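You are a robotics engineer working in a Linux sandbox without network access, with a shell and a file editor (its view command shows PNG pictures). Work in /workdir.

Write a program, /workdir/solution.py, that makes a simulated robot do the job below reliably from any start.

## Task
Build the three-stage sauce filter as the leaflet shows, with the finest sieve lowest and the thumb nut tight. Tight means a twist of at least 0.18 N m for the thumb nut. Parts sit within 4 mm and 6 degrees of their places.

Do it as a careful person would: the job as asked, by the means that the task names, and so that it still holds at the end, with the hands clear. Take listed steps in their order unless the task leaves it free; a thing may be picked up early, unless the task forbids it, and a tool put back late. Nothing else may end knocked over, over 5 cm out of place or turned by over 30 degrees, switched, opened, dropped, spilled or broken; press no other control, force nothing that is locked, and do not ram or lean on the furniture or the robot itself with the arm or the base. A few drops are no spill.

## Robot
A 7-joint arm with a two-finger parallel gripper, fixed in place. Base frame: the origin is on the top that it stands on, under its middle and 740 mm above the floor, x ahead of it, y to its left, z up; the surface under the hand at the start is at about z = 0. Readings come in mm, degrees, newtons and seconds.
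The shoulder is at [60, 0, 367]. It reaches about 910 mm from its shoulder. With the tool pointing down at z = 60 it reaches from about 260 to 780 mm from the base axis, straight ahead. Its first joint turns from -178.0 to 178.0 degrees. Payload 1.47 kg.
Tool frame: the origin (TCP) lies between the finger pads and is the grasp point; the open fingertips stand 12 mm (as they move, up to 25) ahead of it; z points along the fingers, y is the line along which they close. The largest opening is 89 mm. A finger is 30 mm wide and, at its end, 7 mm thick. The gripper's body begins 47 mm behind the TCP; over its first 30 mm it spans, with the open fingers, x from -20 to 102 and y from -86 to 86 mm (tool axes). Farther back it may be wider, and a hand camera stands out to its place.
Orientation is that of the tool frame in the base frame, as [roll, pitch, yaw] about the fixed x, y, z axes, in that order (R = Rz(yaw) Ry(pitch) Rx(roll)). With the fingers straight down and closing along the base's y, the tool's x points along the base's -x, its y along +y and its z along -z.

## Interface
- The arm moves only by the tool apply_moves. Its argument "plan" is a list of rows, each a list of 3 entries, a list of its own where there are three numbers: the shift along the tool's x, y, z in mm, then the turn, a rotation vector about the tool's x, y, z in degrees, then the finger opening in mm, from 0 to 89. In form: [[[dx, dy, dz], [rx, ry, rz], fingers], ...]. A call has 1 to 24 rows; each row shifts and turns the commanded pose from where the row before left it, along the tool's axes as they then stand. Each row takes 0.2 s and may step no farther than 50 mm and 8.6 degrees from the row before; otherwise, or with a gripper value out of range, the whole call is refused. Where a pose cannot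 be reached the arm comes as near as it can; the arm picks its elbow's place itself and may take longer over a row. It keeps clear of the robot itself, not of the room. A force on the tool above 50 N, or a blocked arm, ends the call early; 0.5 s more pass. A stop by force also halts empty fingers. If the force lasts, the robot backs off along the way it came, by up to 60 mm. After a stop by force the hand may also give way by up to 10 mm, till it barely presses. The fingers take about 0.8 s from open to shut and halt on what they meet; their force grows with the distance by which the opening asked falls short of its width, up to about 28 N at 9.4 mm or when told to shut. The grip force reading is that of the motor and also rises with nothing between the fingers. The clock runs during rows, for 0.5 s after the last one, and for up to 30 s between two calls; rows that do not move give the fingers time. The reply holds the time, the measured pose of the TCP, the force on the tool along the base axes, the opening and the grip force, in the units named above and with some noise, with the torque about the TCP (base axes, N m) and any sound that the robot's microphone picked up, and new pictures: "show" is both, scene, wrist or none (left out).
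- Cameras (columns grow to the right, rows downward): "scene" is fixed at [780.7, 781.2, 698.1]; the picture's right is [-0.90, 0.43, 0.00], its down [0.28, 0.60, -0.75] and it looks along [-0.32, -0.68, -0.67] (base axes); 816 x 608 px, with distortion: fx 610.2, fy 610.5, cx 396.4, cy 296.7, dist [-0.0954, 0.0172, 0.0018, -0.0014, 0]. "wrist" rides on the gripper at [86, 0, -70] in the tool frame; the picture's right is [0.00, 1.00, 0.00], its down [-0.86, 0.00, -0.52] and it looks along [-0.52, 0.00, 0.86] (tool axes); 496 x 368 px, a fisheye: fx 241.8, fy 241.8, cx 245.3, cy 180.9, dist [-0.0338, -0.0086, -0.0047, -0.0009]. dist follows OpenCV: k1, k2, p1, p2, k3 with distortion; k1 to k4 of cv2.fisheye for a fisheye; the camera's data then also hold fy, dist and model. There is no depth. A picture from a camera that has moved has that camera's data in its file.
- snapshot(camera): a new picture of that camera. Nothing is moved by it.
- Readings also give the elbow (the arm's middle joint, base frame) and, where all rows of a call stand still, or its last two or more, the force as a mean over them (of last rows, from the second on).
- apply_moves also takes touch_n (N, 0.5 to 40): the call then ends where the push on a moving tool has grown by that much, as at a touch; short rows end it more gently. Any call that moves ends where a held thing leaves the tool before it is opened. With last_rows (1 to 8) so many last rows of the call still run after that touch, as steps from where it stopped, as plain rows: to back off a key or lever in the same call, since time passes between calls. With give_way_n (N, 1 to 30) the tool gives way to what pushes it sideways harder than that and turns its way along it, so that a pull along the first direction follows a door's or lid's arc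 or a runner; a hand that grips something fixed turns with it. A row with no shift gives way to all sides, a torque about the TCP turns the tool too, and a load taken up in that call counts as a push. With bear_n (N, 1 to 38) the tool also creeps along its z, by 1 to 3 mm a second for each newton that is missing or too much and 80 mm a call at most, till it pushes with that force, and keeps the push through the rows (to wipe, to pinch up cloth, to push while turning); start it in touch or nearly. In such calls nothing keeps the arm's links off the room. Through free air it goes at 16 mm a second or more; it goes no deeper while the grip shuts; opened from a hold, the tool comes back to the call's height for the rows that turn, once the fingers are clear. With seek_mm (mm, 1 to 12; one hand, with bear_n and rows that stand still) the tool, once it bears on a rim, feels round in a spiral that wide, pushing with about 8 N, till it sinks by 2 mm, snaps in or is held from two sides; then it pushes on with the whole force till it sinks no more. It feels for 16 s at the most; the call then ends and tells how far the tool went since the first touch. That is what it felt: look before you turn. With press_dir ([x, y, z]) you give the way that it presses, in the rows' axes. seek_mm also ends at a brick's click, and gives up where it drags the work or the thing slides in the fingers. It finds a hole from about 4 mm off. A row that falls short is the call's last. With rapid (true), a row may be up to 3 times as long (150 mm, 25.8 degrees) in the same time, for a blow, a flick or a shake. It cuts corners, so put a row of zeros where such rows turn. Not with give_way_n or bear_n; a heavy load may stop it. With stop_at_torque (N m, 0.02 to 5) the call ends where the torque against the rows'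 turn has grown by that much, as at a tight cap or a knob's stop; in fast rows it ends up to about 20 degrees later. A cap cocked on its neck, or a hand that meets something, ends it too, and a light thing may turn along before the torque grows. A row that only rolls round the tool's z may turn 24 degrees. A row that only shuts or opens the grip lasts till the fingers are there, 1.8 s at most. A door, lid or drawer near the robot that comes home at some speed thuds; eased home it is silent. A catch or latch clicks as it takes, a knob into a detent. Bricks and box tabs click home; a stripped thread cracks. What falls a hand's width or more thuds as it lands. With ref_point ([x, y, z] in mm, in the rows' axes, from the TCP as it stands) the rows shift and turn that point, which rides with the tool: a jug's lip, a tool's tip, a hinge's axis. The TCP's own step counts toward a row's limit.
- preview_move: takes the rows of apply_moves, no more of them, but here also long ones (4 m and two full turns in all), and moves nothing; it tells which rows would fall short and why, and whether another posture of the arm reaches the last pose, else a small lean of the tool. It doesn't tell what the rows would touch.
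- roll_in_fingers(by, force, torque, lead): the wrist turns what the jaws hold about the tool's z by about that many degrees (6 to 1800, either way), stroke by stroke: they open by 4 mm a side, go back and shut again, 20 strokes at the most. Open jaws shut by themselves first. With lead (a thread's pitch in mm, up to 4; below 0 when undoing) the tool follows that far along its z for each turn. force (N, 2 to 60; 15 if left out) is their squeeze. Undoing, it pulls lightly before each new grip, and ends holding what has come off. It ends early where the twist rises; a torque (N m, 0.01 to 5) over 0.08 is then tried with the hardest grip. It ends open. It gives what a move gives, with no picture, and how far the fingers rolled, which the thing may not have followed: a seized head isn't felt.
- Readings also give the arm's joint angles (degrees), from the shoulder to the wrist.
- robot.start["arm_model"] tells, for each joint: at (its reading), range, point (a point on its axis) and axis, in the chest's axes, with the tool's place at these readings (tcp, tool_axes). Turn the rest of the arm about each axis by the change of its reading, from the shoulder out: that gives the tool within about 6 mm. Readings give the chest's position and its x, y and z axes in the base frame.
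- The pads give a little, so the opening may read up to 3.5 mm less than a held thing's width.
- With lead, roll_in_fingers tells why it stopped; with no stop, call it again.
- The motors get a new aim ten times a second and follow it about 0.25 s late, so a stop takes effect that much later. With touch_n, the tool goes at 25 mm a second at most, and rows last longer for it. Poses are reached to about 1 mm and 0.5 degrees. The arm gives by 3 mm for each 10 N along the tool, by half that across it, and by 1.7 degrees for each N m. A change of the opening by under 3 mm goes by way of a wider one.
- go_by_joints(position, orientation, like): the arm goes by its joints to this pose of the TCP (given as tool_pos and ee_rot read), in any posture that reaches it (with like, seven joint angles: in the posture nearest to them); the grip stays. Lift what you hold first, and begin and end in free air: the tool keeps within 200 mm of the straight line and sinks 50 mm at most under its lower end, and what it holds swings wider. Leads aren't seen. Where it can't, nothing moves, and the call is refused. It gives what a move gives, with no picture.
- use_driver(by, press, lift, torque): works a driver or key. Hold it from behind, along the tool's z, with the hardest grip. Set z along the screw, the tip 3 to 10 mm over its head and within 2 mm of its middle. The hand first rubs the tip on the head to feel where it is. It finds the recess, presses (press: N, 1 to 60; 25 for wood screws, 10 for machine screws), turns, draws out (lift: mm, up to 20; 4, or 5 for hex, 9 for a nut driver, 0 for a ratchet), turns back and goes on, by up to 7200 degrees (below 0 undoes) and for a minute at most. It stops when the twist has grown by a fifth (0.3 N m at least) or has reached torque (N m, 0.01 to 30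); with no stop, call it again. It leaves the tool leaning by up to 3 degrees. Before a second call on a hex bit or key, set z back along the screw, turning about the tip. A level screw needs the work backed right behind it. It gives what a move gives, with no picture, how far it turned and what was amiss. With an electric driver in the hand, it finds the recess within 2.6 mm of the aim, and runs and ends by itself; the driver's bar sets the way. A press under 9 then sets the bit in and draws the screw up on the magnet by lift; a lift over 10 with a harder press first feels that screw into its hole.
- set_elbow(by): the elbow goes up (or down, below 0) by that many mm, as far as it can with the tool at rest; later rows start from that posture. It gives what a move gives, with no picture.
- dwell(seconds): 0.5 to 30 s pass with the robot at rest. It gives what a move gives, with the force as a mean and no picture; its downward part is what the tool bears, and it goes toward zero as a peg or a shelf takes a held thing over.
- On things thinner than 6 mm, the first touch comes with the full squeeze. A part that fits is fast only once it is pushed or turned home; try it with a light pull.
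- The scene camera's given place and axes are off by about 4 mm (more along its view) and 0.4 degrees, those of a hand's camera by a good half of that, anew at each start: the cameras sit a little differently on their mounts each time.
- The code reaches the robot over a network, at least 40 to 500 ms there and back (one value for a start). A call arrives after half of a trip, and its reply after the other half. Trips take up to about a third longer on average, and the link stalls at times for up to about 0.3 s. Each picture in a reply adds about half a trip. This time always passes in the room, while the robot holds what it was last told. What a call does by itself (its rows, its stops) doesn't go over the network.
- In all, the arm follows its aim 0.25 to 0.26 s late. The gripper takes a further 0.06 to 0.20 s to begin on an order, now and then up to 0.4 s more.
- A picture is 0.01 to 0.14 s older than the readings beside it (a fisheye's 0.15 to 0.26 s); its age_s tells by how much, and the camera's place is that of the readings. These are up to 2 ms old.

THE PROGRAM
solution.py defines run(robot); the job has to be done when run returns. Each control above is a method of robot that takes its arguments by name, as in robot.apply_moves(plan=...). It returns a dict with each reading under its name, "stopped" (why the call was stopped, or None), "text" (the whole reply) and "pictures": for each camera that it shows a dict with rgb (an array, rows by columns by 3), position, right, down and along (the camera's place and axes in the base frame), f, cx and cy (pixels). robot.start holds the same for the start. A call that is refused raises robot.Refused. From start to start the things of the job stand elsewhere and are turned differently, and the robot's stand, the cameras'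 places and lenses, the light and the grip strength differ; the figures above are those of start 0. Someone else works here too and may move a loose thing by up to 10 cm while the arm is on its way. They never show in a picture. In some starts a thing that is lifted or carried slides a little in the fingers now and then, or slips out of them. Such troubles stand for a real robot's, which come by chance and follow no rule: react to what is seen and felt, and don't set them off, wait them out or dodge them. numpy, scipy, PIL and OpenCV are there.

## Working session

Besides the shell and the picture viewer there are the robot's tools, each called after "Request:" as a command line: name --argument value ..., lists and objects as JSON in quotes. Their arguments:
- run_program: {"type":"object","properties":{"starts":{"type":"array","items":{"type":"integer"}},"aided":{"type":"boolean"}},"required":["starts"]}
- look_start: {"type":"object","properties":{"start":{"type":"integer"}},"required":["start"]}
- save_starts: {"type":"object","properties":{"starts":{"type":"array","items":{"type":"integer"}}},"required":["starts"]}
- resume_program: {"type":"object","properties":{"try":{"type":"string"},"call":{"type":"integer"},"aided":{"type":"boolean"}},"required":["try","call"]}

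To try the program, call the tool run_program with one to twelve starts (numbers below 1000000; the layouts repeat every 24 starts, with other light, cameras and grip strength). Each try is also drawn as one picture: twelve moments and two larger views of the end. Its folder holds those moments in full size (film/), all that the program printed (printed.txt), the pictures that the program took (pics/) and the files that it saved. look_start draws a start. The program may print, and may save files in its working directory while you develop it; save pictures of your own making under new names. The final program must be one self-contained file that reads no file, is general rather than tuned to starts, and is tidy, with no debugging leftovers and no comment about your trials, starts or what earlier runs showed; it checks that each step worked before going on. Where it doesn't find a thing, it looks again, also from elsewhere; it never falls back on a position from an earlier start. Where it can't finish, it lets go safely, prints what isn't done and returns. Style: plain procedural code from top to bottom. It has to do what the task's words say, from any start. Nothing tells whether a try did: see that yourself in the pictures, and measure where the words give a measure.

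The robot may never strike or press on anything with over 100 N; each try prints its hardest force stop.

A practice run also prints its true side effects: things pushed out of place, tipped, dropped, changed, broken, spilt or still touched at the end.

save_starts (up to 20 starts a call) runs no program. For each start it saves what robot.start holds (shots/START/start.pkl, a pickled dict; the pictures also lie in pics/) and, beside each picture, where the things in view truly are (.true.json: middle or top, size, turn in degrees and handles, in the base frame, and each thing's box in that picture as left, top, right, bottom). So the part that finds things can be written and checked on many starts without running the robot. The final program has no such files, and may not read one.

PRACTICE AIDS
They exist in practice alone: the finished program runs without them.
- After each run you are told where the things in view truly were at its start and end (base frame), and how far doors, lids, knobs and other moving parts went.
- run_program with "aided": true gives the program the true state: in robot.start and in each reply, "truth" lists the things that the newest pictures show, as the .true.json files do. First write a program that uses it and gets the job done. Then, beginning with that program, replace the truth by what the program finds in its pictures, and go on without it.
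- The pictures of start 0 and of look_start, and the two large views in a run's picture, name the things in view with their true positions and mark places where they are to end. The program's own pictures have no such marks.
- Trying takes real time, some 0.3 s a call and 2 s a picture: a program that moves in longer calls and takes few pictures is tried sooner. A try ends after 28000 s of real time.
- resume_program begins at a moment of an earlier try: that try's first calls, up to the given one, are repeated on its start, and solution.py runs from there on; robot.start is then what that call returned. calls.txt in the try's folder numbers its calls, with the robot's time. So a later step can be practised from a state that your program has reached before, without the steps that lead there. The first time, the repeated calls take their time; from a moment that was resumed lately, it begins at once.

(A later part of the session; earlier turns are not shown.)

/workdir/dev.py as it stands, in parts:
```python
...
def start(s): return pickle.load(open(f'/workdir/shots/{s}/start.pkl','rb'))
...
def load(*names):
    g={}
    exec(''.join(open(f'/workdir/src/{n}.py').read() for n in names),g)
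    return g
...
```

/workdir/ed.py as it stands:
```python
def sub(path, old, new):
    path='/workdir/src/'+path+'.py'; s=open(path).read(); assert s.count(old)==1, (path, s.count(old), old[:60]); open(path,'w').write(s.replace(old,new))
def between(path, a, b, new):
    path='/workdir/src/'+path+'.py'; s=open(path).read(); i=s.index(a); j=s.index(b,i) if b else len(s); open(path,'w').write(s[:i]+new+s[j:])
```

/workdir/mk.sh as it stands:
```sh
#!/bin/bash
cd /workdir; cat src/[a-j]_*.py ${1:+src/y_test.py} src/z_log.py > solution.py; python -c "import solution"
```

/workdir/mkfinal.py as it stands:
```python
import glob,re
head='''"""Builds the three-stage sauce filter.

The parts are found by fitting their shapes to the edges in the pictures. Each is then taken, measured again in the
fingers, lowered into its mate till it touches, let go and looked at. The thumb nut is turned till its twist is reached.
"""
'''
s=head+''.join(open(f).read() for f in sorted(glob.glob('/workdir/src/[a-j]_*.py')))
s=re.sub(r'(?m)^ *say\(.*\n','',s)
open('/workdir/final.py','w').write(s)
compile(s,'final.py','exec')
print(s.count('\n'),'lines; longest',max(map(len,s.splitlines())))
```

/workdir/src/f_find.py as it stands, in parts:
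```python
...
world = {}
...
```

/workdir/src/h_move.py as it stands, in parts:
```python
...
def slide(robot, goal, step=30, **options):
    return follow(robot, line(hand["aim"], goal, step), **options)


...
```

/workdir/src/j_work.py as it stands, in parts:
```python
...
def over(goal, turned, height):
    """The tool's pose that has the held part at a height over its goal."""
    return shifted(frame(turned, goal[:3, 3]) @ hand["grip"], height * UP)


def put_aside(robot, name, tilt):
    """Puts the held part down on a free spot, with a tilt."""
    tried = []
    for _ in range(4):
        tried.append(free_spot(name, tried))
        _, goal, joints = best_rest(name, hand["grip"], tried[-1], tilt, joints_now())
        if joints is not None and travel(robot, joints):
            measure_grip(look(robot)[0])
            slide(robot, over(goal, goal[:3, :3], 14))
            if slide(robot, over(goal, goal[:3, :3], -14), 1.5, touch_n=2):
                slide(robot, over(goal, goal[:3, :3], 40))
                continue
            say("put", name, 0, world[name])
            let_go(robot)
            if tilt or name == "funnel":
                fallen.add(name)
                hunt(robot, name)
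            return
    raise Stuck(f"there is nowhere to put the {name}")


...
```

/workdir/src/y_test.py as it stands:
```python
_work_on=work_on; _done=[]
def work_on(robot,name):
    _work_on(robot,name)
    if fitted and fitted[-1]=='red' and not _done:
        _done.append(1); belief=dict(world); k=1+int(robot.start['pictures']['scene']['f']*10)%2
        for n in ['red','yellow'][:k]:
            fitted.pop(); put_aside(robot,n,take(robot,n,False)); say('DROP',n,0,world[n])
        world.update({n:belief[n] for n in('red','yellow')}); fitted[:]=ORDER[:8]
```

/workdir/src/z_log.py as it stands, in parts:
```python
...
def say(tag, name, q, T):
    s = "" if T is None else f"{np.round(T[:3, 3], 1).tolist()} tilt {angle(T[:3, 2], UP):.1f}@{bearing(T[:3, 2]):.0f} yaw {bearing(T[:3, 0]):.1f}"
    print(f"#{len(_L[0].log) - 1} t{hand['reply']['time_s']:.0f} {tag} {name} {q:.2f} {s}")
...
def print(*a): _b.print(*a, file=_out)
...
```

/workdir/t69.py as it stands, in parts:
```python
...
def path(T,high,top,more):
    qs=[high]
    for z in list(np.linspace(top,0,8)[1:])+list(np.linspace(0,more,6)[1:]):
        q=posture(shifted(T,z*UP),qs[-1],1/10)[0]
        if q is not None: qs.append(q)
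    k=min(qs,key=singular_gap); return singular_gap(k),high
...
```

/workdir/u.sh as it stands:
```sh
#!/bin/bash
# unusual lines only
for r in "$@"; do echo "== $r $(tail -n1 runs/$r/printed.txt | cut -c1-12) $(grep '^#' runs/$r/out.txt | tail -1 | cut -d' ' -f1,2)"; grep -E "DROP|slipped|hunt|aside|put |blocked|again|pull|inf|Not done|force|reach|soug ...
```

```bash
cd /workdir && ./u.sh 025_start172 025_start181 025_start197; for r in 025_start172 025_start181 025_start197; do echo == $r; grep -n "DROP" runs/$r/out.txt | head -3; done; tail -40 runs/025_start172/out.txt | cut -c1-130
```

```text
== 025_start172 cpu 95.7 fit #245 t666
21 t80 sought jar 1.77 [-0,2,1] 2.6@115|70 t204 pull nut 6.80 [-0,-1,7] 0.2@-170|136 t464 aside0 red 10.78 [234,-346,150] 0.0@-85|147 t484 put red 0.00 [86,-407,1] 0.3@-111|149 t487 DROP red 0.00 [86,-407,1] 0.3@-111|160 t508 again stand 0.46 [315,-346,-0] 0.0@15|180 t542 put cup 0.00 [86,-398,20] 0.6@110|193 t558 hunt red 0.19 [85,-410,0] 3.4@63|199 t570 hunt red 0.27 [85,-410,0] 3.1@88|202 t576 aside0 red 33.36 [85,-408,0] 0.0@150|209 t598 hunt red 0.06 [79,-411,41] 93.3@-78|215 t609 hunt red 0.19 [85,-410,0] 5.8@68|221 t620 hunt red 0.19 [85,-410,0] 5.8@68|227 t631 hunt red 0.19 [85,-410,0] 5.8@68|233 t642 hunt red 0.20 [85,-409,-0] 2.7@55|239 t655 hunt red 0.20 [85,-409,-0] 2.7@55|245 t666 hunt red 0.20 [85,-409,-0] 2.7@55|Not done: the red was not found within reach. Still to fit: red,cup,plate,lid.
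== 025_start181 cpu 80.6 fit #251 t765
9 t20 aside0 sleeve 22.52 [434,-166,23] 96.1@132|14 t64 blocked sleeve 0.00 [5,0,-4] 0.3@152|15 t66 aside0 sleeve 24.28 [379,-104,12] 75.1@-43|28 t100 put sleeve 0.00 [398,-287,0] 0.1@25|73  ! stopped in row 2: it sank and bears again,or is held from two sides [] [-0,0,1]|89 t253 pull nut 6.73 [0,1,7] 0.5@164|154 t545 aside0 red 10.21 [519,-110,150] 0.0@-53|165 t570 put red 0.00 [394,-282,2] 0.1@-168|167 t573 DROP red 0.00 [394,-282,2] 0.1@-168|179 t603 again stand 0.50 [462,-171,-0] 0.0@-163|199 t649 put cup 0.00 [395,-286,17] 0.4@21|212 t672 hunt red 0.12 [399,-286,30] 88.3@41|218 t688 hunt red 0.12 [399,-286,30] 88.3@41|224 t701 hunt red 0.12 [399,-286,30] 88.3@41|230 t714 hunt red 0.12 [399,-286,30] 88.3@41|239 t735 hunt red 0.07 [400,-287,30] 93.4@40|245 t751 hunt red 0.19 [403,-285,26] 152.6@-151|251 t765 hunt red 0.19 [403,-285,26] 152.6@-151|Not done: the red was not found within reach. Still to fit: red,cup,plate,lid.
== 025_start197 cpu 73.4 fit #229 t658
52  ! stopped in row 2: it sank and bears again,or is held from two sides [] [0,0,0]|68 t179 pull nut 4.37 [-1,-0,7] 0.4@-93|133 t458 aside0 red 10.22 [490,-157,150] 0.0@-104|144 t481 put red 0.00 [404,-281,2] 0.1@-50|146 t484 DROP red 0.00 [404,-281,2] 0.1@-50|158 t511 again stand 0.55 [535,-90,-0] 0.0@145|178 t552 put cup 0.00 [406,-280,18] 0.2@171|190 t574 hunt red 0.06 [409,-271,39] 93.0@69|196 t586 hunt red 0.06 [409,-271,39] 93.0@69|202 t600 hunt red 0.07 [401,-274,37] 86.1@87|208 t613 hunt red 0.07 [401,-274,37] 86.1@87|217 t631 hunt red 0.06 [412,-306,49] 97.5@-84|223 t644 hunt red 0.06 [402,-274,35] 86.3@86|229 t658 hunt red 0.06 [402,-274,35] 86.3@86|Not done: the red was not found within reach. Still to fit: red,cup,plate,lid.
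== 025_start172
152:#149 t487 DROP red 0.00 [86.2, -407.7, 1.8] tilt 0.3@-111 yaw 134.8
== 025_start181
165:#167 t573 DROP red 0.00 [394.0, -282.5, 2.1] tilt 0.1@-168 yaw 15.1
== 025_start197
147:#146 t484 DROP red 0.00 [404.2, -281.8, 2.1] tilt 0.1@-50 yaw -150.0
#163 t512 mate red 0.07 [240.7, -346.0, 150.0] tilt 0.0@-74 yaw -178.7
#164 t516 pushed cup -12.06 [-0.6, 1.3, -12.1] tilt 0.3@-85 yaw -89.7
#167 t520 grip cup 0.55 [0.0, -0.2, 0.2] tilt 0.0@-29 yaw 0.0
#167 t520 mate red 0.07 [240.1, -347.2, 150.0] tilt 0.0@-42 yaw -178.8
#168 t521 grip cup 0.53 [0.1, 0.2, -0.1] tilt 0.1@-99 yaw -0.0
#168 t521 mate red 0.07 [240.3, -347.1, 150.0] tilt 0.0@-12 yaw -178.8
#169 t526 pushed cup -12.73 [0.0, 0.0, -12.7] tilt 0.2@48 yaw -75.0
#172 t529 grip cup 0.55 [-0.0, -0.1, 0.0] tilt 0.0@-58 yaw -0.0
#172 t529 mate red 0.07 [238.1, -345.3, 150.0] tilt 0.0@-101 yaw -178.8
#173 t530 grip cup 0.55 [0.1, -0.0, 0.0] tilt 0.0@-173 yaw -0.0
#173 t530 mate red 0.07 [233.5, -346.7, 150.0] tilt 0.0@-73 yaw -178.8
#174 t535 pushed cup -13.47 [-0.4, -0.5, -13.5] tilt 0.2@78 yaw -75.0
#175 t536 route  4.18 
#178 t540 grip cup 0.54 [0.0, 0.4, -0.9] tilt 0.3@85 yaw -0.0
#180  ! stopped in row 2: touch [] [0.2, -0.4, 0.8]
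#180 t542 put cup 0.00 [86.6, -398.7, 20.8] tilt 0.6@110 yaw 60.1
#182 t544 route  8.37 
#186 t548 level red 0.09 [-9.4, -1.0, -0.0] tilt 0.0@-11 yaw -0.0
#186 t548 free red 0.10 [-9.2, -0.5, -1.8] tilt 2.4@-81 yaw -0.0
#189 t552 level red 0.07 [-4.5, -1.9, -0.0] tilt 0.0@-61 yaw 0.0
#189 t552 free red 0.14 [-0.3, -1.3, -16.6] tilt 1.0@18 yaw 0.1
#189 t552 track red 0.00 [183.4, -346.4, 13.0] tilt 0.0@-138 yaw -177.7
#189 t552    search red 0.00 [259.1, -331.8, 40.1] tilt 96.4@84 yaw -8.0
#193 t558 hunt red 0.19 [85.5, -410.2, 0.2] tilt 3.4@63 yaw -0.3
#199 t570 hunt red 0.27 [85.9, -410.1, 0.0] tilt 3.1@88 yaw -0.3
#202 t576 level yellow 0.47 [0.7, -0.6, 0.0] tilt 0.0@148 yaw 0.0
#202 t576 free yellow 0.42 [0.9, -0.6, 2.9] tilt 9.2@179 yaw 0.0
#202 t576 aside0 red 33.36 [85.4, -408.5, 0.0] tilt 0.0@150 yaw -0.4
#204 t589 track red 0.02 [85.7, -401.8, 0.0] tilt 0.0@-110 yaw -0.4
#204 t589    search red 0.01 [90.2, -417.9, 30.4] tilt 88.7@-93 yaw -3.3
#204 t589 track red 0.02 [85.7, -401.8, 0.0] tilt 0.0@-110 yaw -0.4
#204 t589    search red 0.01 [90.2, -417.9, 30.4] tilt 88.7@-93 yaw -3.3
#209 t598 hunt red 0.06 [79.5, -411.9, 41.4] tilt 93.3@-78 yaw 13.4
#215 t609 hunt red 0.19 [85.1, -410.9, 0.4] tilt 5.8@68 yaw -0.2
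#221 t620 hunt red 0.19 [85.1, -410.9, 0.4] tilt 5.8@68 yaw -0.2
#227 t631 hunt red 0.19 [85.1, -410.9, 0.4] tilt 5.8@68 yaw -0.2
#233 t642 hunt red 0.20 [85.3, -409.6, -0.2] tilt 2.7@55 yaw -0.4
#239 t655 hunt red 0.20 [85.3, -409.6, -0.2] tilt 2.7@55 yaw -0.4
#245 t666 hunt red 0.20 [85.3, -409.6, -0.2] tilt 2.7@55 yaw -0.4
Not done: the red was not found within reach. Still to fit: red, cup, plate, lid.
```

```bash
cd /workdir && python - <<'E'
from ed import *
sub('j_work','''    """Puts the held part down on a free spot, with a tilt."""''','''    """Puts the held part down on a free spot, with a tilt. Where it lands too early or not at all, another is tried."""''')
sub('j_work','''            slide(robot, over(goal, goal[:3, :3], 14))
            if slide(robot, over(goal, goal[:3, :3], -14), 1.5, touch_n=2):
                slide(robot, over(goal, goal[:3, :3], 40))
                continue
''','''            high, near, low = (over(goal, goal[:3, :3], height) for height in (40, 14, -14))
            landed = not (slide(robot, near, 5, touch_n=4) and slide(robot, low, 1.5, touch_n=2))
            if not landed or world[name][2, 3] > goal[2, 3] + 8 * len(tried):
                say("taken", name, landed, world[name])
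                slide(robot, high)
                continue
''')
E
./mk.sh test; for s in 0 1 2 3 4 5 6 7; do python - <<E
import pickle,os
p='shots/$s/start.pkl'
if os.path.exists(p):
    d=pickle.load(open(p,'rb')); print($s, 1+int(d['pictures']['scene']['f']*10)%2)
E
done
```

```text
0 1
1 1
2 2
3 2
4 1
5 1
6 1
7 2
```

Request:
run_program --starts '[172,2,7]' --aided true

```text
start 172: the program ran to its end; ended at 724 s after 290 calls; force stops 0; side effects: none; picture: runs/026_start172/film.png
truly, at the start (base frame, mm): sieve stand middle [266.0, -349.0, 65.0], turned -90.0 degrees; catch jar middle [187.0, -2.0, 42.0], turned -88.0 degrees; long sleeve middle [158.0, -293.0, 13.0], turned 178.0 degrees; ring arm middle [375.0, -48.0, 19.0], turned 117.0 degrees; steel funnel middle [194.0, -182.0, 38.0], turned -88.0 degrees; fine blue sieve middle [170.0, -678.0, 23.0], turned -90.0 degrees; medium yellow sieve middle [170.0, -492.0, 23.0], turned -90.0 degrees; coarse red sieve middle [148.0, -581.0, 23.0], turned -70.0 degrees; feed cup middle [303.0, -614.0, 32.0], turned 150.0 degrees; splash plate middle [360.0, -707.0, 16.0], turned -42.0 degrees; feed cup lid middle [300.0, -487.0, 24.0], turned 52.0 degrees; thumb nut middle [324.0, -183.0, 22.0], turned 41.0 degrees; funnel board middle [246.0, -94.0, 23.0], turned -88.0 degrees; filter leaflet middle [501.0, -352.0, 133.0], turned -87.0 degrees
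truly, at the end (base frame, mm): sieve stand middle [266.0, -349.0, 65.0], turned -90.0 degrees; catch jar middle [236.0, -348.0, 45.0], turned -174.0 degrees; long sleeve middle [318.0, -349.0, 54.0], turned 50.0 degrees; ring arm middle [267.0, -348.0, 108.0], turned -90.0 degrees; steel funnel middle [236.0, -348.0, 95.0], turned -89.0 degrees; fine blue sieve middle [237.0, -348.0, 126.0], turned -46.0 degrees; medium yellow sieve middle [237.0, -348.0, 144.0], turned -76.0 degrees; coarse red sieve middle [236.0, -348.0, 162.0], turned 7.0 degrees; feed cup middle [236.0, -349.0, 189.0], turned -149.0 degrees; feed cup lid middle [236.0, -349.0, 217.0], turned 37.0 degrees; thumb nut middle [319.0, -348.0, 132.0], turned 105.0 degrees; filter leaflet middle [501.0, -352.0, 133.0], turned -87.0 degrees; sieve board middle [225.0, -585.0, 5.0], turned -90.0 degrees; funnel board middle [246.0, -94.0, 23.0], turned -88.0 degrees
cpu 66.1 fitted 11 The filter is built and the thumb nut is tight.

start 2: the program ran to its end; ended at 785 s after 304 calls; force stops 0; side effects: none; picture: runs/026_start2/film.png
truly, at the start (base frame, mm): sieve stand middle [489.0, 156.0, 65.0], turned -126.0 degrees; catch jar middle [679.0, 439.0, 42.0], turned -135.0 degrees; long sleeve middle [615.0, 375.0, 51.0], turned -135.0 degrees; ring arm middle [777.0, 314.0, 22.0], turned -139.0 degrees; steel funnel middle [551.0, 311.0, 38.0], turned -135.0 degrees; fine blue sieve middle [247.0, -84.0, 23.0], turned -110.0 degrees; medium yellow sieve middle [257.0, 134.0, 13.0], turned 146.0 degrees; coarse red sieve middle [279.0, 38.0, 23.0], turned -135.0 degrees; feed cup middle [340.0, -150.0, 23.0], turned 18.0 degrees; splash plate middle [374.0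, 94.0, 26.0], turned -148.0 degrees; feed cup lid middle [453.0, 14.0, 24.0], turned -35.0 degrees; thumb nut middle [659.0, 224.0, 22.0], turned -80.0 degrees; sieve board middle [318.0, 0.0, 5.0], turned -135.0 degrees; funnel board middle [650.0, 333.0, 23.0], turned -135.0 degrees
truly, at the end (base frame, mm): sieve stand middle [489.0, 154.0, 65.0], turned -128.0 degrees; catch jar middle [466.0, 173.0, 45.0], turned 97.0 degrees; long sleeve middle [531.0, 121.0, 54.0], turned -173.0 degrees; ring arm middle [490.0, 154.0, 108.0], turned -128.0 degrees; steel funnel middle [466.0, 173.0, 95.0], turned 172.0 degrees; fine blue sieve middle [465.0, 173.0, 126.0], turned -74.0 degrees; medium yellow sieve middle [465.0, 173.0, 144.0], turned 122.0 degrees; coarse red sieve middle [466.0, 173.0, 162.0], turned -128.0 degrees; feed cup middle [466.0, 172.0, 189.0], turned 24.0 degrees; feed cup lid middle [465.0, 171.0, 217.0], turned -57.0 degrees; thumb nut middle [530.0, 122.0, 132.0], turned 49.0 degrees; filter leaflet middle [674.0, -39.0, 133.0], turned -139.0 degrees; sieve board middle [318.0, 0.0, 5.0], turned -135.0 degrees; funnel board middle [650.0, 333.0, 23.0], turned -135.0 degrees
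cpu 70.1 fitted 11 The filter is built and the thumb nut is tight.

start 7: the program ran to its end; ended at 887 s after 313 calls; force stops 0; side effects: none; picture: runs/026_start7/film.png
truly, at the start (base frame, mm): sieve stand middle [457.0, 145.0, 65.0], turned 48.0 degrees; catch jar middle [643.0, 403.0, 42.0], turned -135.0 degrees; long sleeve middle [652.0, 170.0, 41.0], turned 100.0 degrees; ring arm middle [742.0, 262.0, 20.0], turned 125.0 degrees; steel funnel middle [516.0, 276.0, 38.0], turned -135.0 degrees; fine blue sieve middle [355.0, -162.0, 13.0], turned 175.0 degrees; medium yellow sieve middle [236.0, 103.0, 13.0], turned -120.0 degrees; coarse red sieve middle [216.0, -6.0, 23.0], turned 1.0 degrees; feed cup middle [204.0, -186.0, 28.0], turned 16.0 degrees; splash plate middle [288.0, -105.0, 26.0], turned -90.0 degrees; feed cup lid middle [406.0, -55.0, 22.0], turned 151.0 degrees; thumb nut middle [578.0, 200.0, 22.0], turned -135.0 degrees; funnel board middle [615.0, 297.0, 23.0], turned -135.0 degrees
truly, at the end (base frame, mm): sieve stand middle [456.0, 144.0, 65.0], turned 49.0 degrees; catch jar middle [478.0, 124.0, 45.0], turned -86.0 degrees; long sleeve middle [416.0, 178.0, 54.0], turned 108.0 degrees; ring arm middle [455.0, 144.0, 108.0], turned 49.0 degrees; steel funnel middle [478.0, 125.0, 95.0], turned -177.0 degrees; fine blue sieve middle [479.0, 126.0, 126.0], turned -154.0 degrees; medium yellow sieve middle [479.0, 126.0, 144.0], turned -115.0 degrees; coarse red sieve middle [480.0, 126.0, 162.0], turned -9.0 degrees; feed cup middle [480.0, 126.0, 189.0], turned -174.0 degrees; feed cup lid middle [480.0, 126.0, 217.0], turned -147.0 degrees; thumb nut middle [416.0, 178.0, 132.0],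 turned -51.0 degrees; filter leaflet middle [670.0, -53.0, 133.0], turned -132.0 degrees; funnel board middle [615.0, 297.0, 23.0], turned -135.0 degrees; sieve board middle [276.0, -42.0, 5.0], turned -135.0 degrees
cpu 74.8 fitted 11 The filter is built and the thumb nut is tight.
```

```bash
cd /workdir && ./u.sh 026_start172 026_start2 026_start7 | cut -c1-900; rm -rf src_bak8; cp -r src src_bak8; python mkfinal.py && python chk.py && cp final.py solution.py && cp final.py final_027.py && wc -l solution.py && grep -n "say(\|DROP\|truth\|open(\|pickle" solution.py; df -h . | tail -1
```

```text
== 026_start172 cpu 66.1 fit #289 t724
21 t77 sought jar 1.05 [-0,1,1] 0.6@-128|36 t106 again stand 0.45 [317,-349,-0] 0.0@27|64  ! stopped in row 2: it sank and bears again,or is held from two sides [] [-0,0,0]|79 t203 again stand 0.50 [316,-348,-0] 0.0@19|85 t216 pull nut 5.37 [-1,-0,7] 0.5@-38|150 t480 aside0 red 10.68 [236,-347,150] 0.0@-139|152 t484 aside0 red 10.17 [237,-345,151] 14.9@-92|168 t511 put red 0.00 [176,-526,18] 0.2@-124|170 t513 DROP red 0.00 [176,-526,18] 0.2@-124|181 t534 again stand 0.47 [316,-348,-0] 0.0@15|201 t570 put cup 0.00 [87,-393,-0] 0.2@-21|214 t587 hunt red 0.57 [179,-522,9] 1.0@103|247 t646 aside0 plate 10.38 [359,-706,-0] 0.0@86|257 t669 put plate 0.00 [87,-409,0] 0.3@24
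== 026_start2 cpu 70.1 fit #303 t784
50  ! stopped in row 2: it sank and bears again,or is held from two sides [] [0,0,-0]|66 t177 pull nut 3.10 [0,-0,7] 0.3@-179|134 t473 aside0 red 10.45 [465,174,150] 0.0@12|145 t496 put red 0.00 [386,313,1] 0.1@-0|147 t498 DROP red 0.00 [386,313,1] 0.1@-0|147 t498 aside0 yellow 10.48 [466,173,132] 0.0@-170|150 t504 aside0 yellow 10.75 [464,175,133] 18.1@-38|161 t528 put yellow 0.00 [303,207,0] 0.2@171|163 t531 DROP yellow 0.00 [303,207,0] 0.2@171|176 t555 again stand 0.50 [529,123,-0] 0.0@36|200 t599 put cup 0.00 [450,394,0] 0.2@2|212 t616 hunt red 0.61 [385,313,-0] 0.3@35|222 t635 hunt yellow 0.52 [304,206,-1] 1.0@-166
== 026_start7 cpu 74.8 fit #312 t885
66 t217 pull nut 5.45 [-0,-0,6] 0.2@-90|134 t506 aside0 red 10.36 [476,122,150] 0.0@5|145 t533 put red 0.00 [368,318,3] 0.2@-169|147 t536 DROP red 0.00 [368,318,3] 0.2@-169|147 t536 aside0 yellow 10.28 [476,122,132] 0.0@164|158 t562 put yellow 0.00 [469,408,1] 0.1@-80|160 t565 DROP yellow 0.00 [469,408,1] 0.1@-80|173 t593 again stand 0.50 [415,179,-0] 0.0@140|201 t650 put cup 0.00 [307,253,-0] 0.1@-1|214 t671 hunt red 0.60 [368,320,1] 0.4@-63|224 t692 hunt yellow 0.01 [337,-57,42] 111.7@49|230 t707 hunt yellow 0.49 [467,409,-1] 1.7@2
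1998 lines; longest 129
unused globals ['run']
shadows in strain {'room'}; shadows in matches {'width'}; shadows in fit {'middle', 'width'}; shadows in calibrate {'width'}; shadows in wrist_view {'tool'}; shadows in spots {'centre'}; shadows in learn_table {'centre'}; shadows in sweep {'pick'}; shadows in screened {'centre'}; shadows in cramped {'distance'}; shadows in best_pick {'tool'}; shadows in survey {'centre'}; 1998 solution.py
/dev/vda        252G  3.2G   79G   4% /
```

```bash
cd /workdir && cat src/a_geom.py src/b_kin.py src/c_shapes.py src/d_view.py
```

```text
from functools import lru_cache

import numpy as np
import cv2
from scipy.spatial.transform import Rotation

UP = np.array([0.0, 0.0, 1.0])
DOWNWARD = np.diag([1.0, -1.0, -1.0])


# ---------------------------------------------------------------- geometry

def unit(v):
    v = np.asarray(v, float)
    return v / (np.linalg.norm(v, axis=-1, keepdims=True) + 1e-12)


def turn(axis, degrees):
    """Rotation matrix for a turn about an axis."""
    return cv2.Rodrigues(unit(axis) * np.radians(degrees))[0]


def rotvec(R):
    """Rotation vector of a matrix, in degrees."""
    return Rotation.from_matrix(R).as_rotvec(degrees=True)


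def angle(a, b):
    return float(np.degrees(np.arccos(np.clip(unit(a) @ unit(b), -1, 1))))


def swing(a, b):
    """The shortest rotation that takes direction a to direction b."""
    axis = np.cross(a, b)
    if np.linalg.norm(axis) < 1e-9:
        axis = np.cross(a, [0.31, 0.83, 0.46])
    return turn(axis, angle(a, b))


def heading(degrees):
    return np.array([np.cos(np.radians(degrees)), np.sin(np.radians(degrees)), 0.0])


def bearing(v):
    return float(np.degrees(np.arctan2(v[1], v[0])))


def frame(R=np.eye(3), p=(0, 0, 0)):
    T = np.eye(4)
    T[:3, :3] = R
    T[:3, 3] = p
    return T


def inverse(T):
    return np.linalg.inv(T)


def carry(T, points):
    return np.asarray(points, float) @ T[:3, :3].T + T[:3, 3]


def shifted(T, v):
    return frame(T[:3, :3], T[:3, 3] + v)


# ---------------------------------------------------------------- the arm's kinematics

UPPER_ARM = np.array([52.5, 0.0, 293.0])
FOREARM = np.array([-77.5, 0.0, 342.5])
WRIST = np.array([-76.0, 0.0, 246.8])
FLANGE = np.diag([-1.0, -1.0, 1.0])
arm = {}


def learn_arm(start):
    model = start["arm_model"]
    arm["shoulder"] = np.array(start["chest position"]) + model["point"][1]
    arm["range"] = np.array(model["range"])


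def about_y(q):
    c, s, o = np.cos(q), np.sin(q), np.zeros_like(q)
    return np.stack([c, o, s, o, o + 1, o, -s, o, c], -1).reshape(*np.shape(q), 3, 3)


def about_z(q):
    c, s, o = np.cos(q), np.sin(q), np.zeros_like(q)
    return np.stack([c, -s, o, s, c, o, o, o, o + 1], -1).reshape(*np.shape(q), 3, 3)


def forward(joints):
    """Tool poses and points along the arm for rows of joint angles."""
    q = np.radians(np.atleast_2d(joints)).T
    R3 = about_z(q[0]) @ about_y(q[1]) @ about_z(q[2])
    R4 = R3 @ about_y(q[3])
    R6 = R4 @ about_z(q[4]) @ about_y(q[5])
    elbow = arm["shoulder"] + R3 @ UPPER_ARM
    wrist = elbow + R4 @ FOREARM
    T = np.tile(np.eye(4), (q.shape[1], 1, 1))
    T[:, :3, :3] = R6 @ about_z(q[6]) @ FLANGE
    T[:, :3, 3] = wrist + R6 @ WRIST
    back = R4[:, :, 2]
    links = [elbow, wrist - 280 * back, wrist - 210 * back, wrist - 140 * back, wrist - 70 * back, wrist,
             wrist + R6 @ [-76.0, 0, 0], wrist + R6 @ [-76.0, 0, 60]]
    return T, np.stack(links, 1)


def postures(T, rolls=np.arange(-172.0, 173.0, 4.0)):
    """All joint angles that give a tool pose, one family for each angle of the last joint."""
    q7 = np.radians(np.tile(rolls, 2))
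    R6 = T[:3, :3] @ FLANGE @ about_z(-q7)
    d = T[:3, 3] - R6 @ WRIST - arm["shoulder"]
    l1, l2 = np.linalg.norm(UPPER_ARM), np.linalg.norm(FOREARM)
    a1, a2 = np.arctan2(UPPER_ARM[0], UPPER_ARM[2]), np.arctan2(FOREARM[0], FOREARM[2])
    bend = ((d * d).sum(1) - l1 * l1 - l2 * l2) / (2 * l1 * l2)
    q4 = a1 - a2 + np.arccos(np.clip(bend, -1, 1))
    a, b = l1 * np.sin(a1 - q4) + FOREARM[0], l1 * np.cos(a1 - q4) + FOREARM[2]
    d6 = np.einsum("nji,nj->ni", R6, d)
    sine = -d6[:, 1] / a
    q5 = np.arcsin(np.clip(sine, -1, 1))
    q5[len(rolls):] = np.pi - q5[len(rolls):]
    q6 = np.arctan2(a * np.cos(q5), b) - np.arctan2(d6[:, 0], d6[:, 2])
    R3 = R6 @ about_y(-q6) @ about_z(-q5) @ about_y(-q4)
    q1 = np.arctan2(R3[:, 1, 2], R3[:, 0, 2])
    q2 = np.arccos(np.clip(R3[:, 2, 2], -1, 1))
    q3 = np.arctan2(R3[:, 2, 1], -R3[:, 2, 0])
    q = np.stack([q1, q2, q3, q4, q5, q6, q7], 1)[(abs(bend) < 1) & (abs(sine) < 1)]
    q = np.vstack([q, q * [1, -1, 1, 1, 1, 1, 1] + [np.pi, 0, np.pi, 0, 0, 0, 0]])
    q = (np.degrees(q) + 180) % 360 - 180
    return q[((q > arm["range"][:, 0] + 3) & (q < arm["range"][:, 1] - 3)).all(1) & (q[:, 3] < 173)]


def strain(q):
    """How awkward postures are: twisted links, joints near their ends, a stretched or folded elbow or wrist."""
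    room = np.minimum(q - arm["range"][:, 0], arm["range"][:, 1] - q)
    twisted = (q[:, 0] / 110) ** 4 + (q[:, 2] / 70) ** 2 + (q[:, 4] / 70) ** 2
    bent = np.maximum(0, [(58 - q[:, 3]) / 14, (q[:, 3] - 162) / 5, (abs(q[:, 4]) - 90) / 12, (-25 - q[:, 5]) / 15]) ** 2
    return twisted + (np.maximum(0, 1 - room / 25) ** 2).sum(1) * 4 + bent.sum(0)


def singular_gap(q):
    """How many degrees postures are from having the upper arm upright and the wrist straight at once.
    There the arm loses a way to move, and a small step of the tool may swing it far aside."""
    return np.hypot(q[..., 1], q[..., 5] + 8)


# ---------------------------------------------------------------- shapes

def lathe(profile, x=0.0, rings=None):
    """A solid of revolution about z from a closed (radius, height) outline; rings picks the corners that show."""
    profile = np.array(profile, float)
    r, z = profile.T
    spans = {(z[r >= radius].min(), z[r >= radius].max()): radius for radius in np.unique(r)}
    return {"profile": profile, "at": np.array([x, 0.0, 0.0]), "rings": range(len(profile)) if rings is None else rings,
            "drums": [(radius, *span) for span, radius in spans.items()]}


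def block(x0, x1, y0, y1, z0, z1):
    return np.array([[x0, y0, z0], [x1, y1, z1]], float)


def corners(box):
    return np.array([[box[i, 0], box[j, 1], box[k, 2]] for i in (0, 1) for j in (0, 1) for k in (0, 1)])


def box_lines(box):
    c = corners(box)
    return [(c[i], c[i | bit]) for i in range(8) for bit in (1, 2, 4) if not i & bit]


def loop(*points):
    return list(zip(points, points[1:] + points[:1]))


def shape(lathes=(), blocks=(), lines=(), step=2.5, clear=False):
    """A thing's solids, with points and tangents along the edges that a camera may see."""
    points, tangents = [], []
    for solid in lathes:
        for r, z in solid["profile"][list(solid["rings"])]:
            a = np.linspace(0, 2 * np.pi, int(2 * np.pi * r / step), endpoint=False)
            points.append(np.stack([r * np.cos(a), r * np.sin(a), z + 0 * a], 1) + solid["at"])
            tangents.append(np.stack([-np.sin(a), np.cos(a), 0 * a], 1))
    for a, b in lines:
        a, b = np.array(a, float), np.array(b, float)
        n = max(1, int(np.linalg.norm(b - a) / step))
        points.append(a + (np.arange(n)[:, None] + 0.5) / n * (b - a))
        tangents.append(np.tile(unit(b - a), (n, 1)))
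    return {"lathes": lathes, "blocks": blocks, "points": np.vstack(points), "tangents": np.vstack(tangents),
            "step": step, "clear": clear}


def hits(form, origins, rays):
    """How far each ray goes till it meets the shape (in the shape's axes); inf where it misses."""
    first = np.full(len(rays), np.inf)
    with np.errstate(divide="ignore", invalid="ignore"):
        for box in form["blocks"]:
            a, b = (box[0] - origins) / rays, (box[1] - origins) / rays
            enter, leave = np.minimum(a, b).max(1), np.maximum(a, b).min(1)
            first = np.where((enter < leave) & (leave > 0), np.minimum(first, np.maximum(enter, 0)), first)
        for solid in form["lathes"]:
            o = np.broadcast_to(origins - solid["at"], rays.shape)
            r0, z0 = solid["profile"].T
            r1, z1 = np.roll(solid["profile"], -1, 0).T
            dd = (rays[:, :2] ** 2).sum(1)[:, None]
            od = (o[:, :2] * rays[:, :2]).sum(1)[:, None]
            oo = (o[:, :2] ** 2).sum(1)[:, None]
            flat = z0 == z1
            t = (z0[flat] - o[:, 2:]) / rays[:, 2:]
            r = np.sqrt(np.maximum(oo + 2 * od * t + dd * t * t, 0))
            met = (t > 0) & ((r - r0[flat]) * (r - r1[flat]) <= 0)
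            first = np.minimum(first, np.where(met, t, np.inf).min(1, initial=np.inf))
            r0, r1, z0, z1 = r0[~flat], r1[~flat], z0[~flat], z1[~flat]
            slope = (r1 - r0) / (z1 - z0)
            ro, rd = r0 + slope * (o[:, 2:] - z0), slope * rays[:, 2:]
            a, b = dd - rd * rd, od - ro * rd
            root = np.sqrt(b * b - a * (oo - ro * ro))
            for t in ((-b - root) / a, (-b + root) / a):
                z = o[:, 2:] + t * rays[:, 2:]
                first = np.minimum(first, np.where((t > 0) & ((z - z0) * (z - z1) <= 0), t, np.inf).min(1))
    return first


def contour(form, eye):
    """Edge points and tangents of a shape that are seen from a place, both in the shape's axes."""
    points, tangents = [form["points"]], [form["tangents"]]
    for solid in form["lathes"]:
        e = eye - solid["at"]
        outline = solid["profile"]
        for (r0, z0), (r1, z1) in zip(outline, np.roll(outline, -1, 0)):
            n = int(np.hypot(r1 - r0, z1 - z0) / form["step"])
            if z1 <= z0 or n == 0:
                continue
            c = (r0 + (r1 - r0) / (z1 - z0) * (e[2] - z0)) / (np.hypot(e[0], e[1]) + 1e-9)
            for side in (-1, 1) if abs(c) < 1 else ():
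                a = np.arctan2(e[1], e[0]) + side * np.arccos(c)
                p0, p1 = np.array([r0 * np.cos(a), r0 * np.sin(a), z0]), np.array([r1 * np.cos(a), r1 * np.sin(a), z1])
                points.append(p0 + (np.arange(n)[:, None] + 0.5) / n * (p1 - p0) + solid["at"])
                tangents.append(np.tile(unit(p1 - p0), (n, 1)))
    points, tangents = np.vstack(points), np.vstack(tangents)
    if form["clear"]:
        return points, tangents
    rays = unit(eye - points)
    seen = np.isinf(hits(form, points + 0.3 * rays, rays))
    return points[seen], tangents[seen]


# ---------------------------------------------------------------- pictures

def project(view, points):
    """Pixel places of points in the base frame."""
    c = (points - view["T"][:3, 3]) @ view["T"][:3, :3]
    k = view["dist"]
    if view["fisheye"]:
        r = np.hypot(c[..., 0], c[..., 1]) + 1e-9
        a = np.minimum(np.arctan2(r, c[..., 2]), 1.4)
        s = a * a
        xy = c[..., :2] * (a * (1 + s * (k[0] + s * (k[1] + s * (k[2] + s * k[3])))) / r)[..., None]
    else:
        depth = np.maximum(c[..., 2], 0.8 * np.hypot(c[..., 0], c[..., 1]) + 1e-9)
        x, y = c[..., 0] / depth, c[..., 1] / depth
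        s = x * x + y * y
        g = 1 + s * (k[0] + s * (k[1] + s * k[4]))
        xy = np.stack([x * g + 2 * k[2] * x * y + k[3] * (s + 2 * x * x),
                       y * g + 2 * k[3] * x * y + k[2] * (s + 2 * y * y)], -1)
    return xy * view["f"] + view["centre"]


def sample(image, uv):
    """An image's values at pixel places; zero outside it."""
    flat = uv.reshape(-1, 2).astype(np.float32)
    padded = np.zeros((len(flat) // 1000 + 1, 1000, 2), np.float32)
    padded.reshape(-1, 2)[:len(flat)] = flat
    values = cv2.remap(image, padded, None, cv2.INTER_LINEAR)
    return values.reshape(-1, *image.shape[2:])[:len(flat)].reshape(*uv.shape[:-1], *image.shape[2:])


def blur(image, sigma):
    return cv2.GaussianBlur(image, (0, 0), sigma)


def base_view(picture):
    axes = np.array([picture["right"], picture["down"], picture["along"]]).T
    view = {"rgb": picture["rgb"], "T": frame(Rotation.from_matrix(axes).as_matrix(), picture["position"]),
            "f": np.array([picture["f"], picture["fy"]]), "centre": np.array([picture["cx"], picture["cy"]]),
            "dist": picture["dist"], "fisheye": picture["model"] == "fisheye", "fields": {}}
    image = blur(picture["rgb"].astype(np.float32), 0.6)
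    gx, gy = cv2.Scharr(image, -1, 1, 0) / 32, cv2.Scharr(image, -1, 0, 1) / 32
    view["tensor"] = np.stack([(gx * gx).mean(2), (gx * gy).mean(2), (gy * gy).mean(2)], -1)
    energy = view["tensor"][..., 0] + view["tensor"][..., 2]
    view["floor"] = (3 * np.median(energy) + (0.006 * (blur(image.mean(2), 3) + 30)) ** 2).astype(np.float32)
    view["free"] = np.ones(energy.shape, np.float32)
    return view


def field(view, sigma):
    """Which way the picture's edges run, as the cosine and sine of twice the angle, smoothed by about sigma pixels."""
    level = int(np.clip(np.round(2 * np.log2(sigma)), -1, 6))
    if level not in view["fields"]:
        xx, xy, yy = np.moveaxis(view["tensor"], -1, 0)
        ways = np.stack([xx - yy, 2 * xy], -1) * (view["free"] / (xx + yy + view["floor"]))[..., None]
        view["fields"][level] = blur(ways, 2 ** (level / 2))
    return view["fields"][level]


def edges_in(view, form, T):
    """The shape's seen edge points: in the base frame, in pixels, their pixel normals and their length in pixels."""
    points, tangents = contour(form, carry(inverse(T), view["T"][:3, 3]))
    points = carry(T, points)
    uv = project(view, points)
    along = project(view, points + tangents @ T[:3, :3].T) - uv
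    length = np.linalg.norm(along, axis=1) * form["step"]
    keep = sample(view["free"], uv) > 0.99
    for screen, place in view.get("screens", ()):
        local, eye = carry(inverse(place), points), carry(inverse(place), view["T"][:3, 3])
        rays = unit(eye - local)
        keep &= np.isinf(hits(screen, local + 0.5 * rays, rays))
    return points[keep], uv[keep], unit(along[keep])[:, ::-1] * [1, -1], length[keep]


def edge_peaks(view, uv, normals, reach):
    """Along each normal: where the picture has edges that run the right way, and how clear and sharp they are (0 to 1)."""
    steps = np.arange(-reach - 2.5, reach + 2.6, 0.5)
    places = uv[:, None] + steps[:, None] * normals[:, None]
    tensor = sample(view["tensor"], places)
    nx, ny = normals[:, :1], normals[:, 1:]
    across = tensor[..., 0] * nx * nx + 2 * tensor[..., 1] * nx * ny + tensor[..., 2] * ny * ny
    energy = tensor[..., 0] + tensor[..., 2]
    clarity = np.clip((5 * across - 4 * energy) / (energy + sample(view["floor"], uv)[:, None]), 0, 1)
    g = np.sqrt(np.maximum(across, 0))
    left, mid, right = g[:, 4:-6], g[:, 5:-5], g[:, 6:-4]
    peak = (mid > left) & (mid >= right)
    sharp = np.clip(2.2 - 3.3 * np.minimum(g[:, :-10], g[:, 10:]) / (mid + 1e-6), 0, 1)
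    offsets = steps[5:-5] + 0.25 * (left - right) / np.minimum(left - 2 * mid + right, -1e-6) * peak
    return offsets, clarity[:, 5:-5] * peak * sharp * (sample(view["free"], places[:, 5:-5]) > 0.99)


def pixel_slopes(view, points, normals, pivot):
    """How far edge points move along their pixel normals for a shift (mm) and a turn (degrees) about the pivot."""
    uv = project(view, points)
    shift = np.stack([((project(view, points + e) - uv) * normals).sum(1) for e in np.eye(3)], 1)
    return np.hstack([shift, np.radians(np.cross(points - pivot, shift))])


def moved(T, delta, pivot):
    R = turn(delta[3:], np.linalg.norm(delta[3:]))
    return frame(R @ T[:3, :3], R @ (T[:3, 3] - pivot) + pivot + delta[:3])


def matches(offsets, clarity, expected, width):
    """The likeliest edge for each point, and how much it is believed."""
    belief = clarity * np.exp(-0.5 * ((offsets - expected[:, None]) / width) ** 2)
    total = belief.sum(1)
    return (belief * offsets).sum(1) / (total + 1e-9), total / (total + 0.25)


def fit(form, T, views, slack, widths=(2.5, 1.5, 1.0, 0.7)):
    """Moves a shape onto the pictures' edges. slack: how far it may be off, as 3 shifts and 3 turns (base axes)."""
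    middle = form["points"].mean(0)
    prior = np.diag(1 / np.array(slack, float) ** 2)
    gone = np.zeros(6)
    for width in widths:
        pivot = carry(T, middle)
        rows = []
        for view in views:
            points, uv, normals, length = edges_in(view, form, T)
            if len(points):
                rows.append((pixel_slopes(view, points, normals, pivot), np.minimum(length, 3) / 6,
                             *edge_peaks(view, uv, normals, np.ceil(2.5 * width + 1))))
        if not rows:
            break
        slopes, weight, offsets, clarity = (np.concatenate(column) for column in zip(*rows))
        delta = np.zeros(6)
        for _ in range(4):
            target, belief = matches(offsets, clarity, slopes @ delta, width)
            w = slopes.T * (weight * belief / width ** 2)
            delta = np.linalg.solve(w @ slopes + prior, w @ target - prior @ gone)
        gone += delta
        T = moved(T, delta, pivot)
    return T


def support(view, form, T):
    """The length in pixels of the shape's edges in a view, and how much of it the picture bears out.
    That counts for less if it all runs one way, as the edge of something else may."""
    _, uv, normals, length = edges_in(view, form, T)
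    if not len(uv):
        return np.zeros(2)
    offsets, clarity = edge_peaks(view, uv, normals, 2)
    borne = length * (clarity * np.exp(-0.5 * (offsets / 0.9) ** 2)).max(1)
    ways = (normals @ np.array([heading(a)[:2] for a in range(0, 180, 15)]).T) ** 4
    share = borne.sum() / length.sum() + 1e-6
    weakest = ((borne @ ways + 5 * share) / (length @ ways + 5)).min() / share
    return np.array([length.sum(), borne.sum() * min(1, 0.35 + 1.2 * weakest)])


def calibrate(views, things, spread, widths=(2.5, 1.5, 1.0, 0.7)):
    """Finds the error of a camera's mount (a pose in its own axes) together with the poses of things.
    Each thing is [shape, pose, slack]; a pose of None stands for the hand."""
    mount = inverse(views[0]["told"]) @ views[0]["T"]
    slack = np.concatenate([spread] + [thing[2] for thing in things])
    prior = np.diag(1 / slack ** 2)
    gone = np.zeros(len(slack))
    gone[:6] = [*mount[:3, 3], *rotvec(mount[:3, :3])]
    for width in widths:
        rows = []
        for view in views:
            R, eye = view["T"][:3, :3], view["T"][:3, 3]
            for i, (form, T, _) in enumerate(things):
                seen, T = (view, T) if T is not None else (dict(view, free=view["lens"]), view["tool"])
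                points, uv, normals, length = edges_in(seen, form, T)
                if not len(points):
                    continue
                slopes = np.zeros((len(points), len(slack)))
                slopes[:, :6] = -(pixel_slopes(view, points, normals, eye).reshape(-1, 2, 3) @ R).reshape(-1, 6)
                slopes[:, 6 * i + 6:6 * i + 12] = pixel_slopes(view, points, normals, T[:3, 3])
                rows.append((slopes, np.minimum(length, 3) / 6,
                             *edge_peaks(seen, uv, normals, np.ceil(2.5 * width + 1))))
        slopes, weight, offsets, clarity = (np.concatenate(column) for column in zip(*rows))
        delta = np.zeros(len(slack))
        for _ in range(6):
            target, belief = matches(offsets, clarity, slopes @ delta, width)
            w = slopes.T * (weight * belief / width ** 2)
            delta = np.linalg.solve(w @ slopes + prior, w @ target - prior @ gone)
        gone += delta
        mount = mount @ moved(np.eye(4), delta[:6], np.zeros(3))
        for view in views:
            view["T"] = view["told"] @ mount
        for i, thing in enumerate(things):
            if thing[1] is not None:
                thing[1] = moved(thing[1], delta[6 * i + 6:6 * i + 12], thing[1][:3, 3])
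    return mount
```

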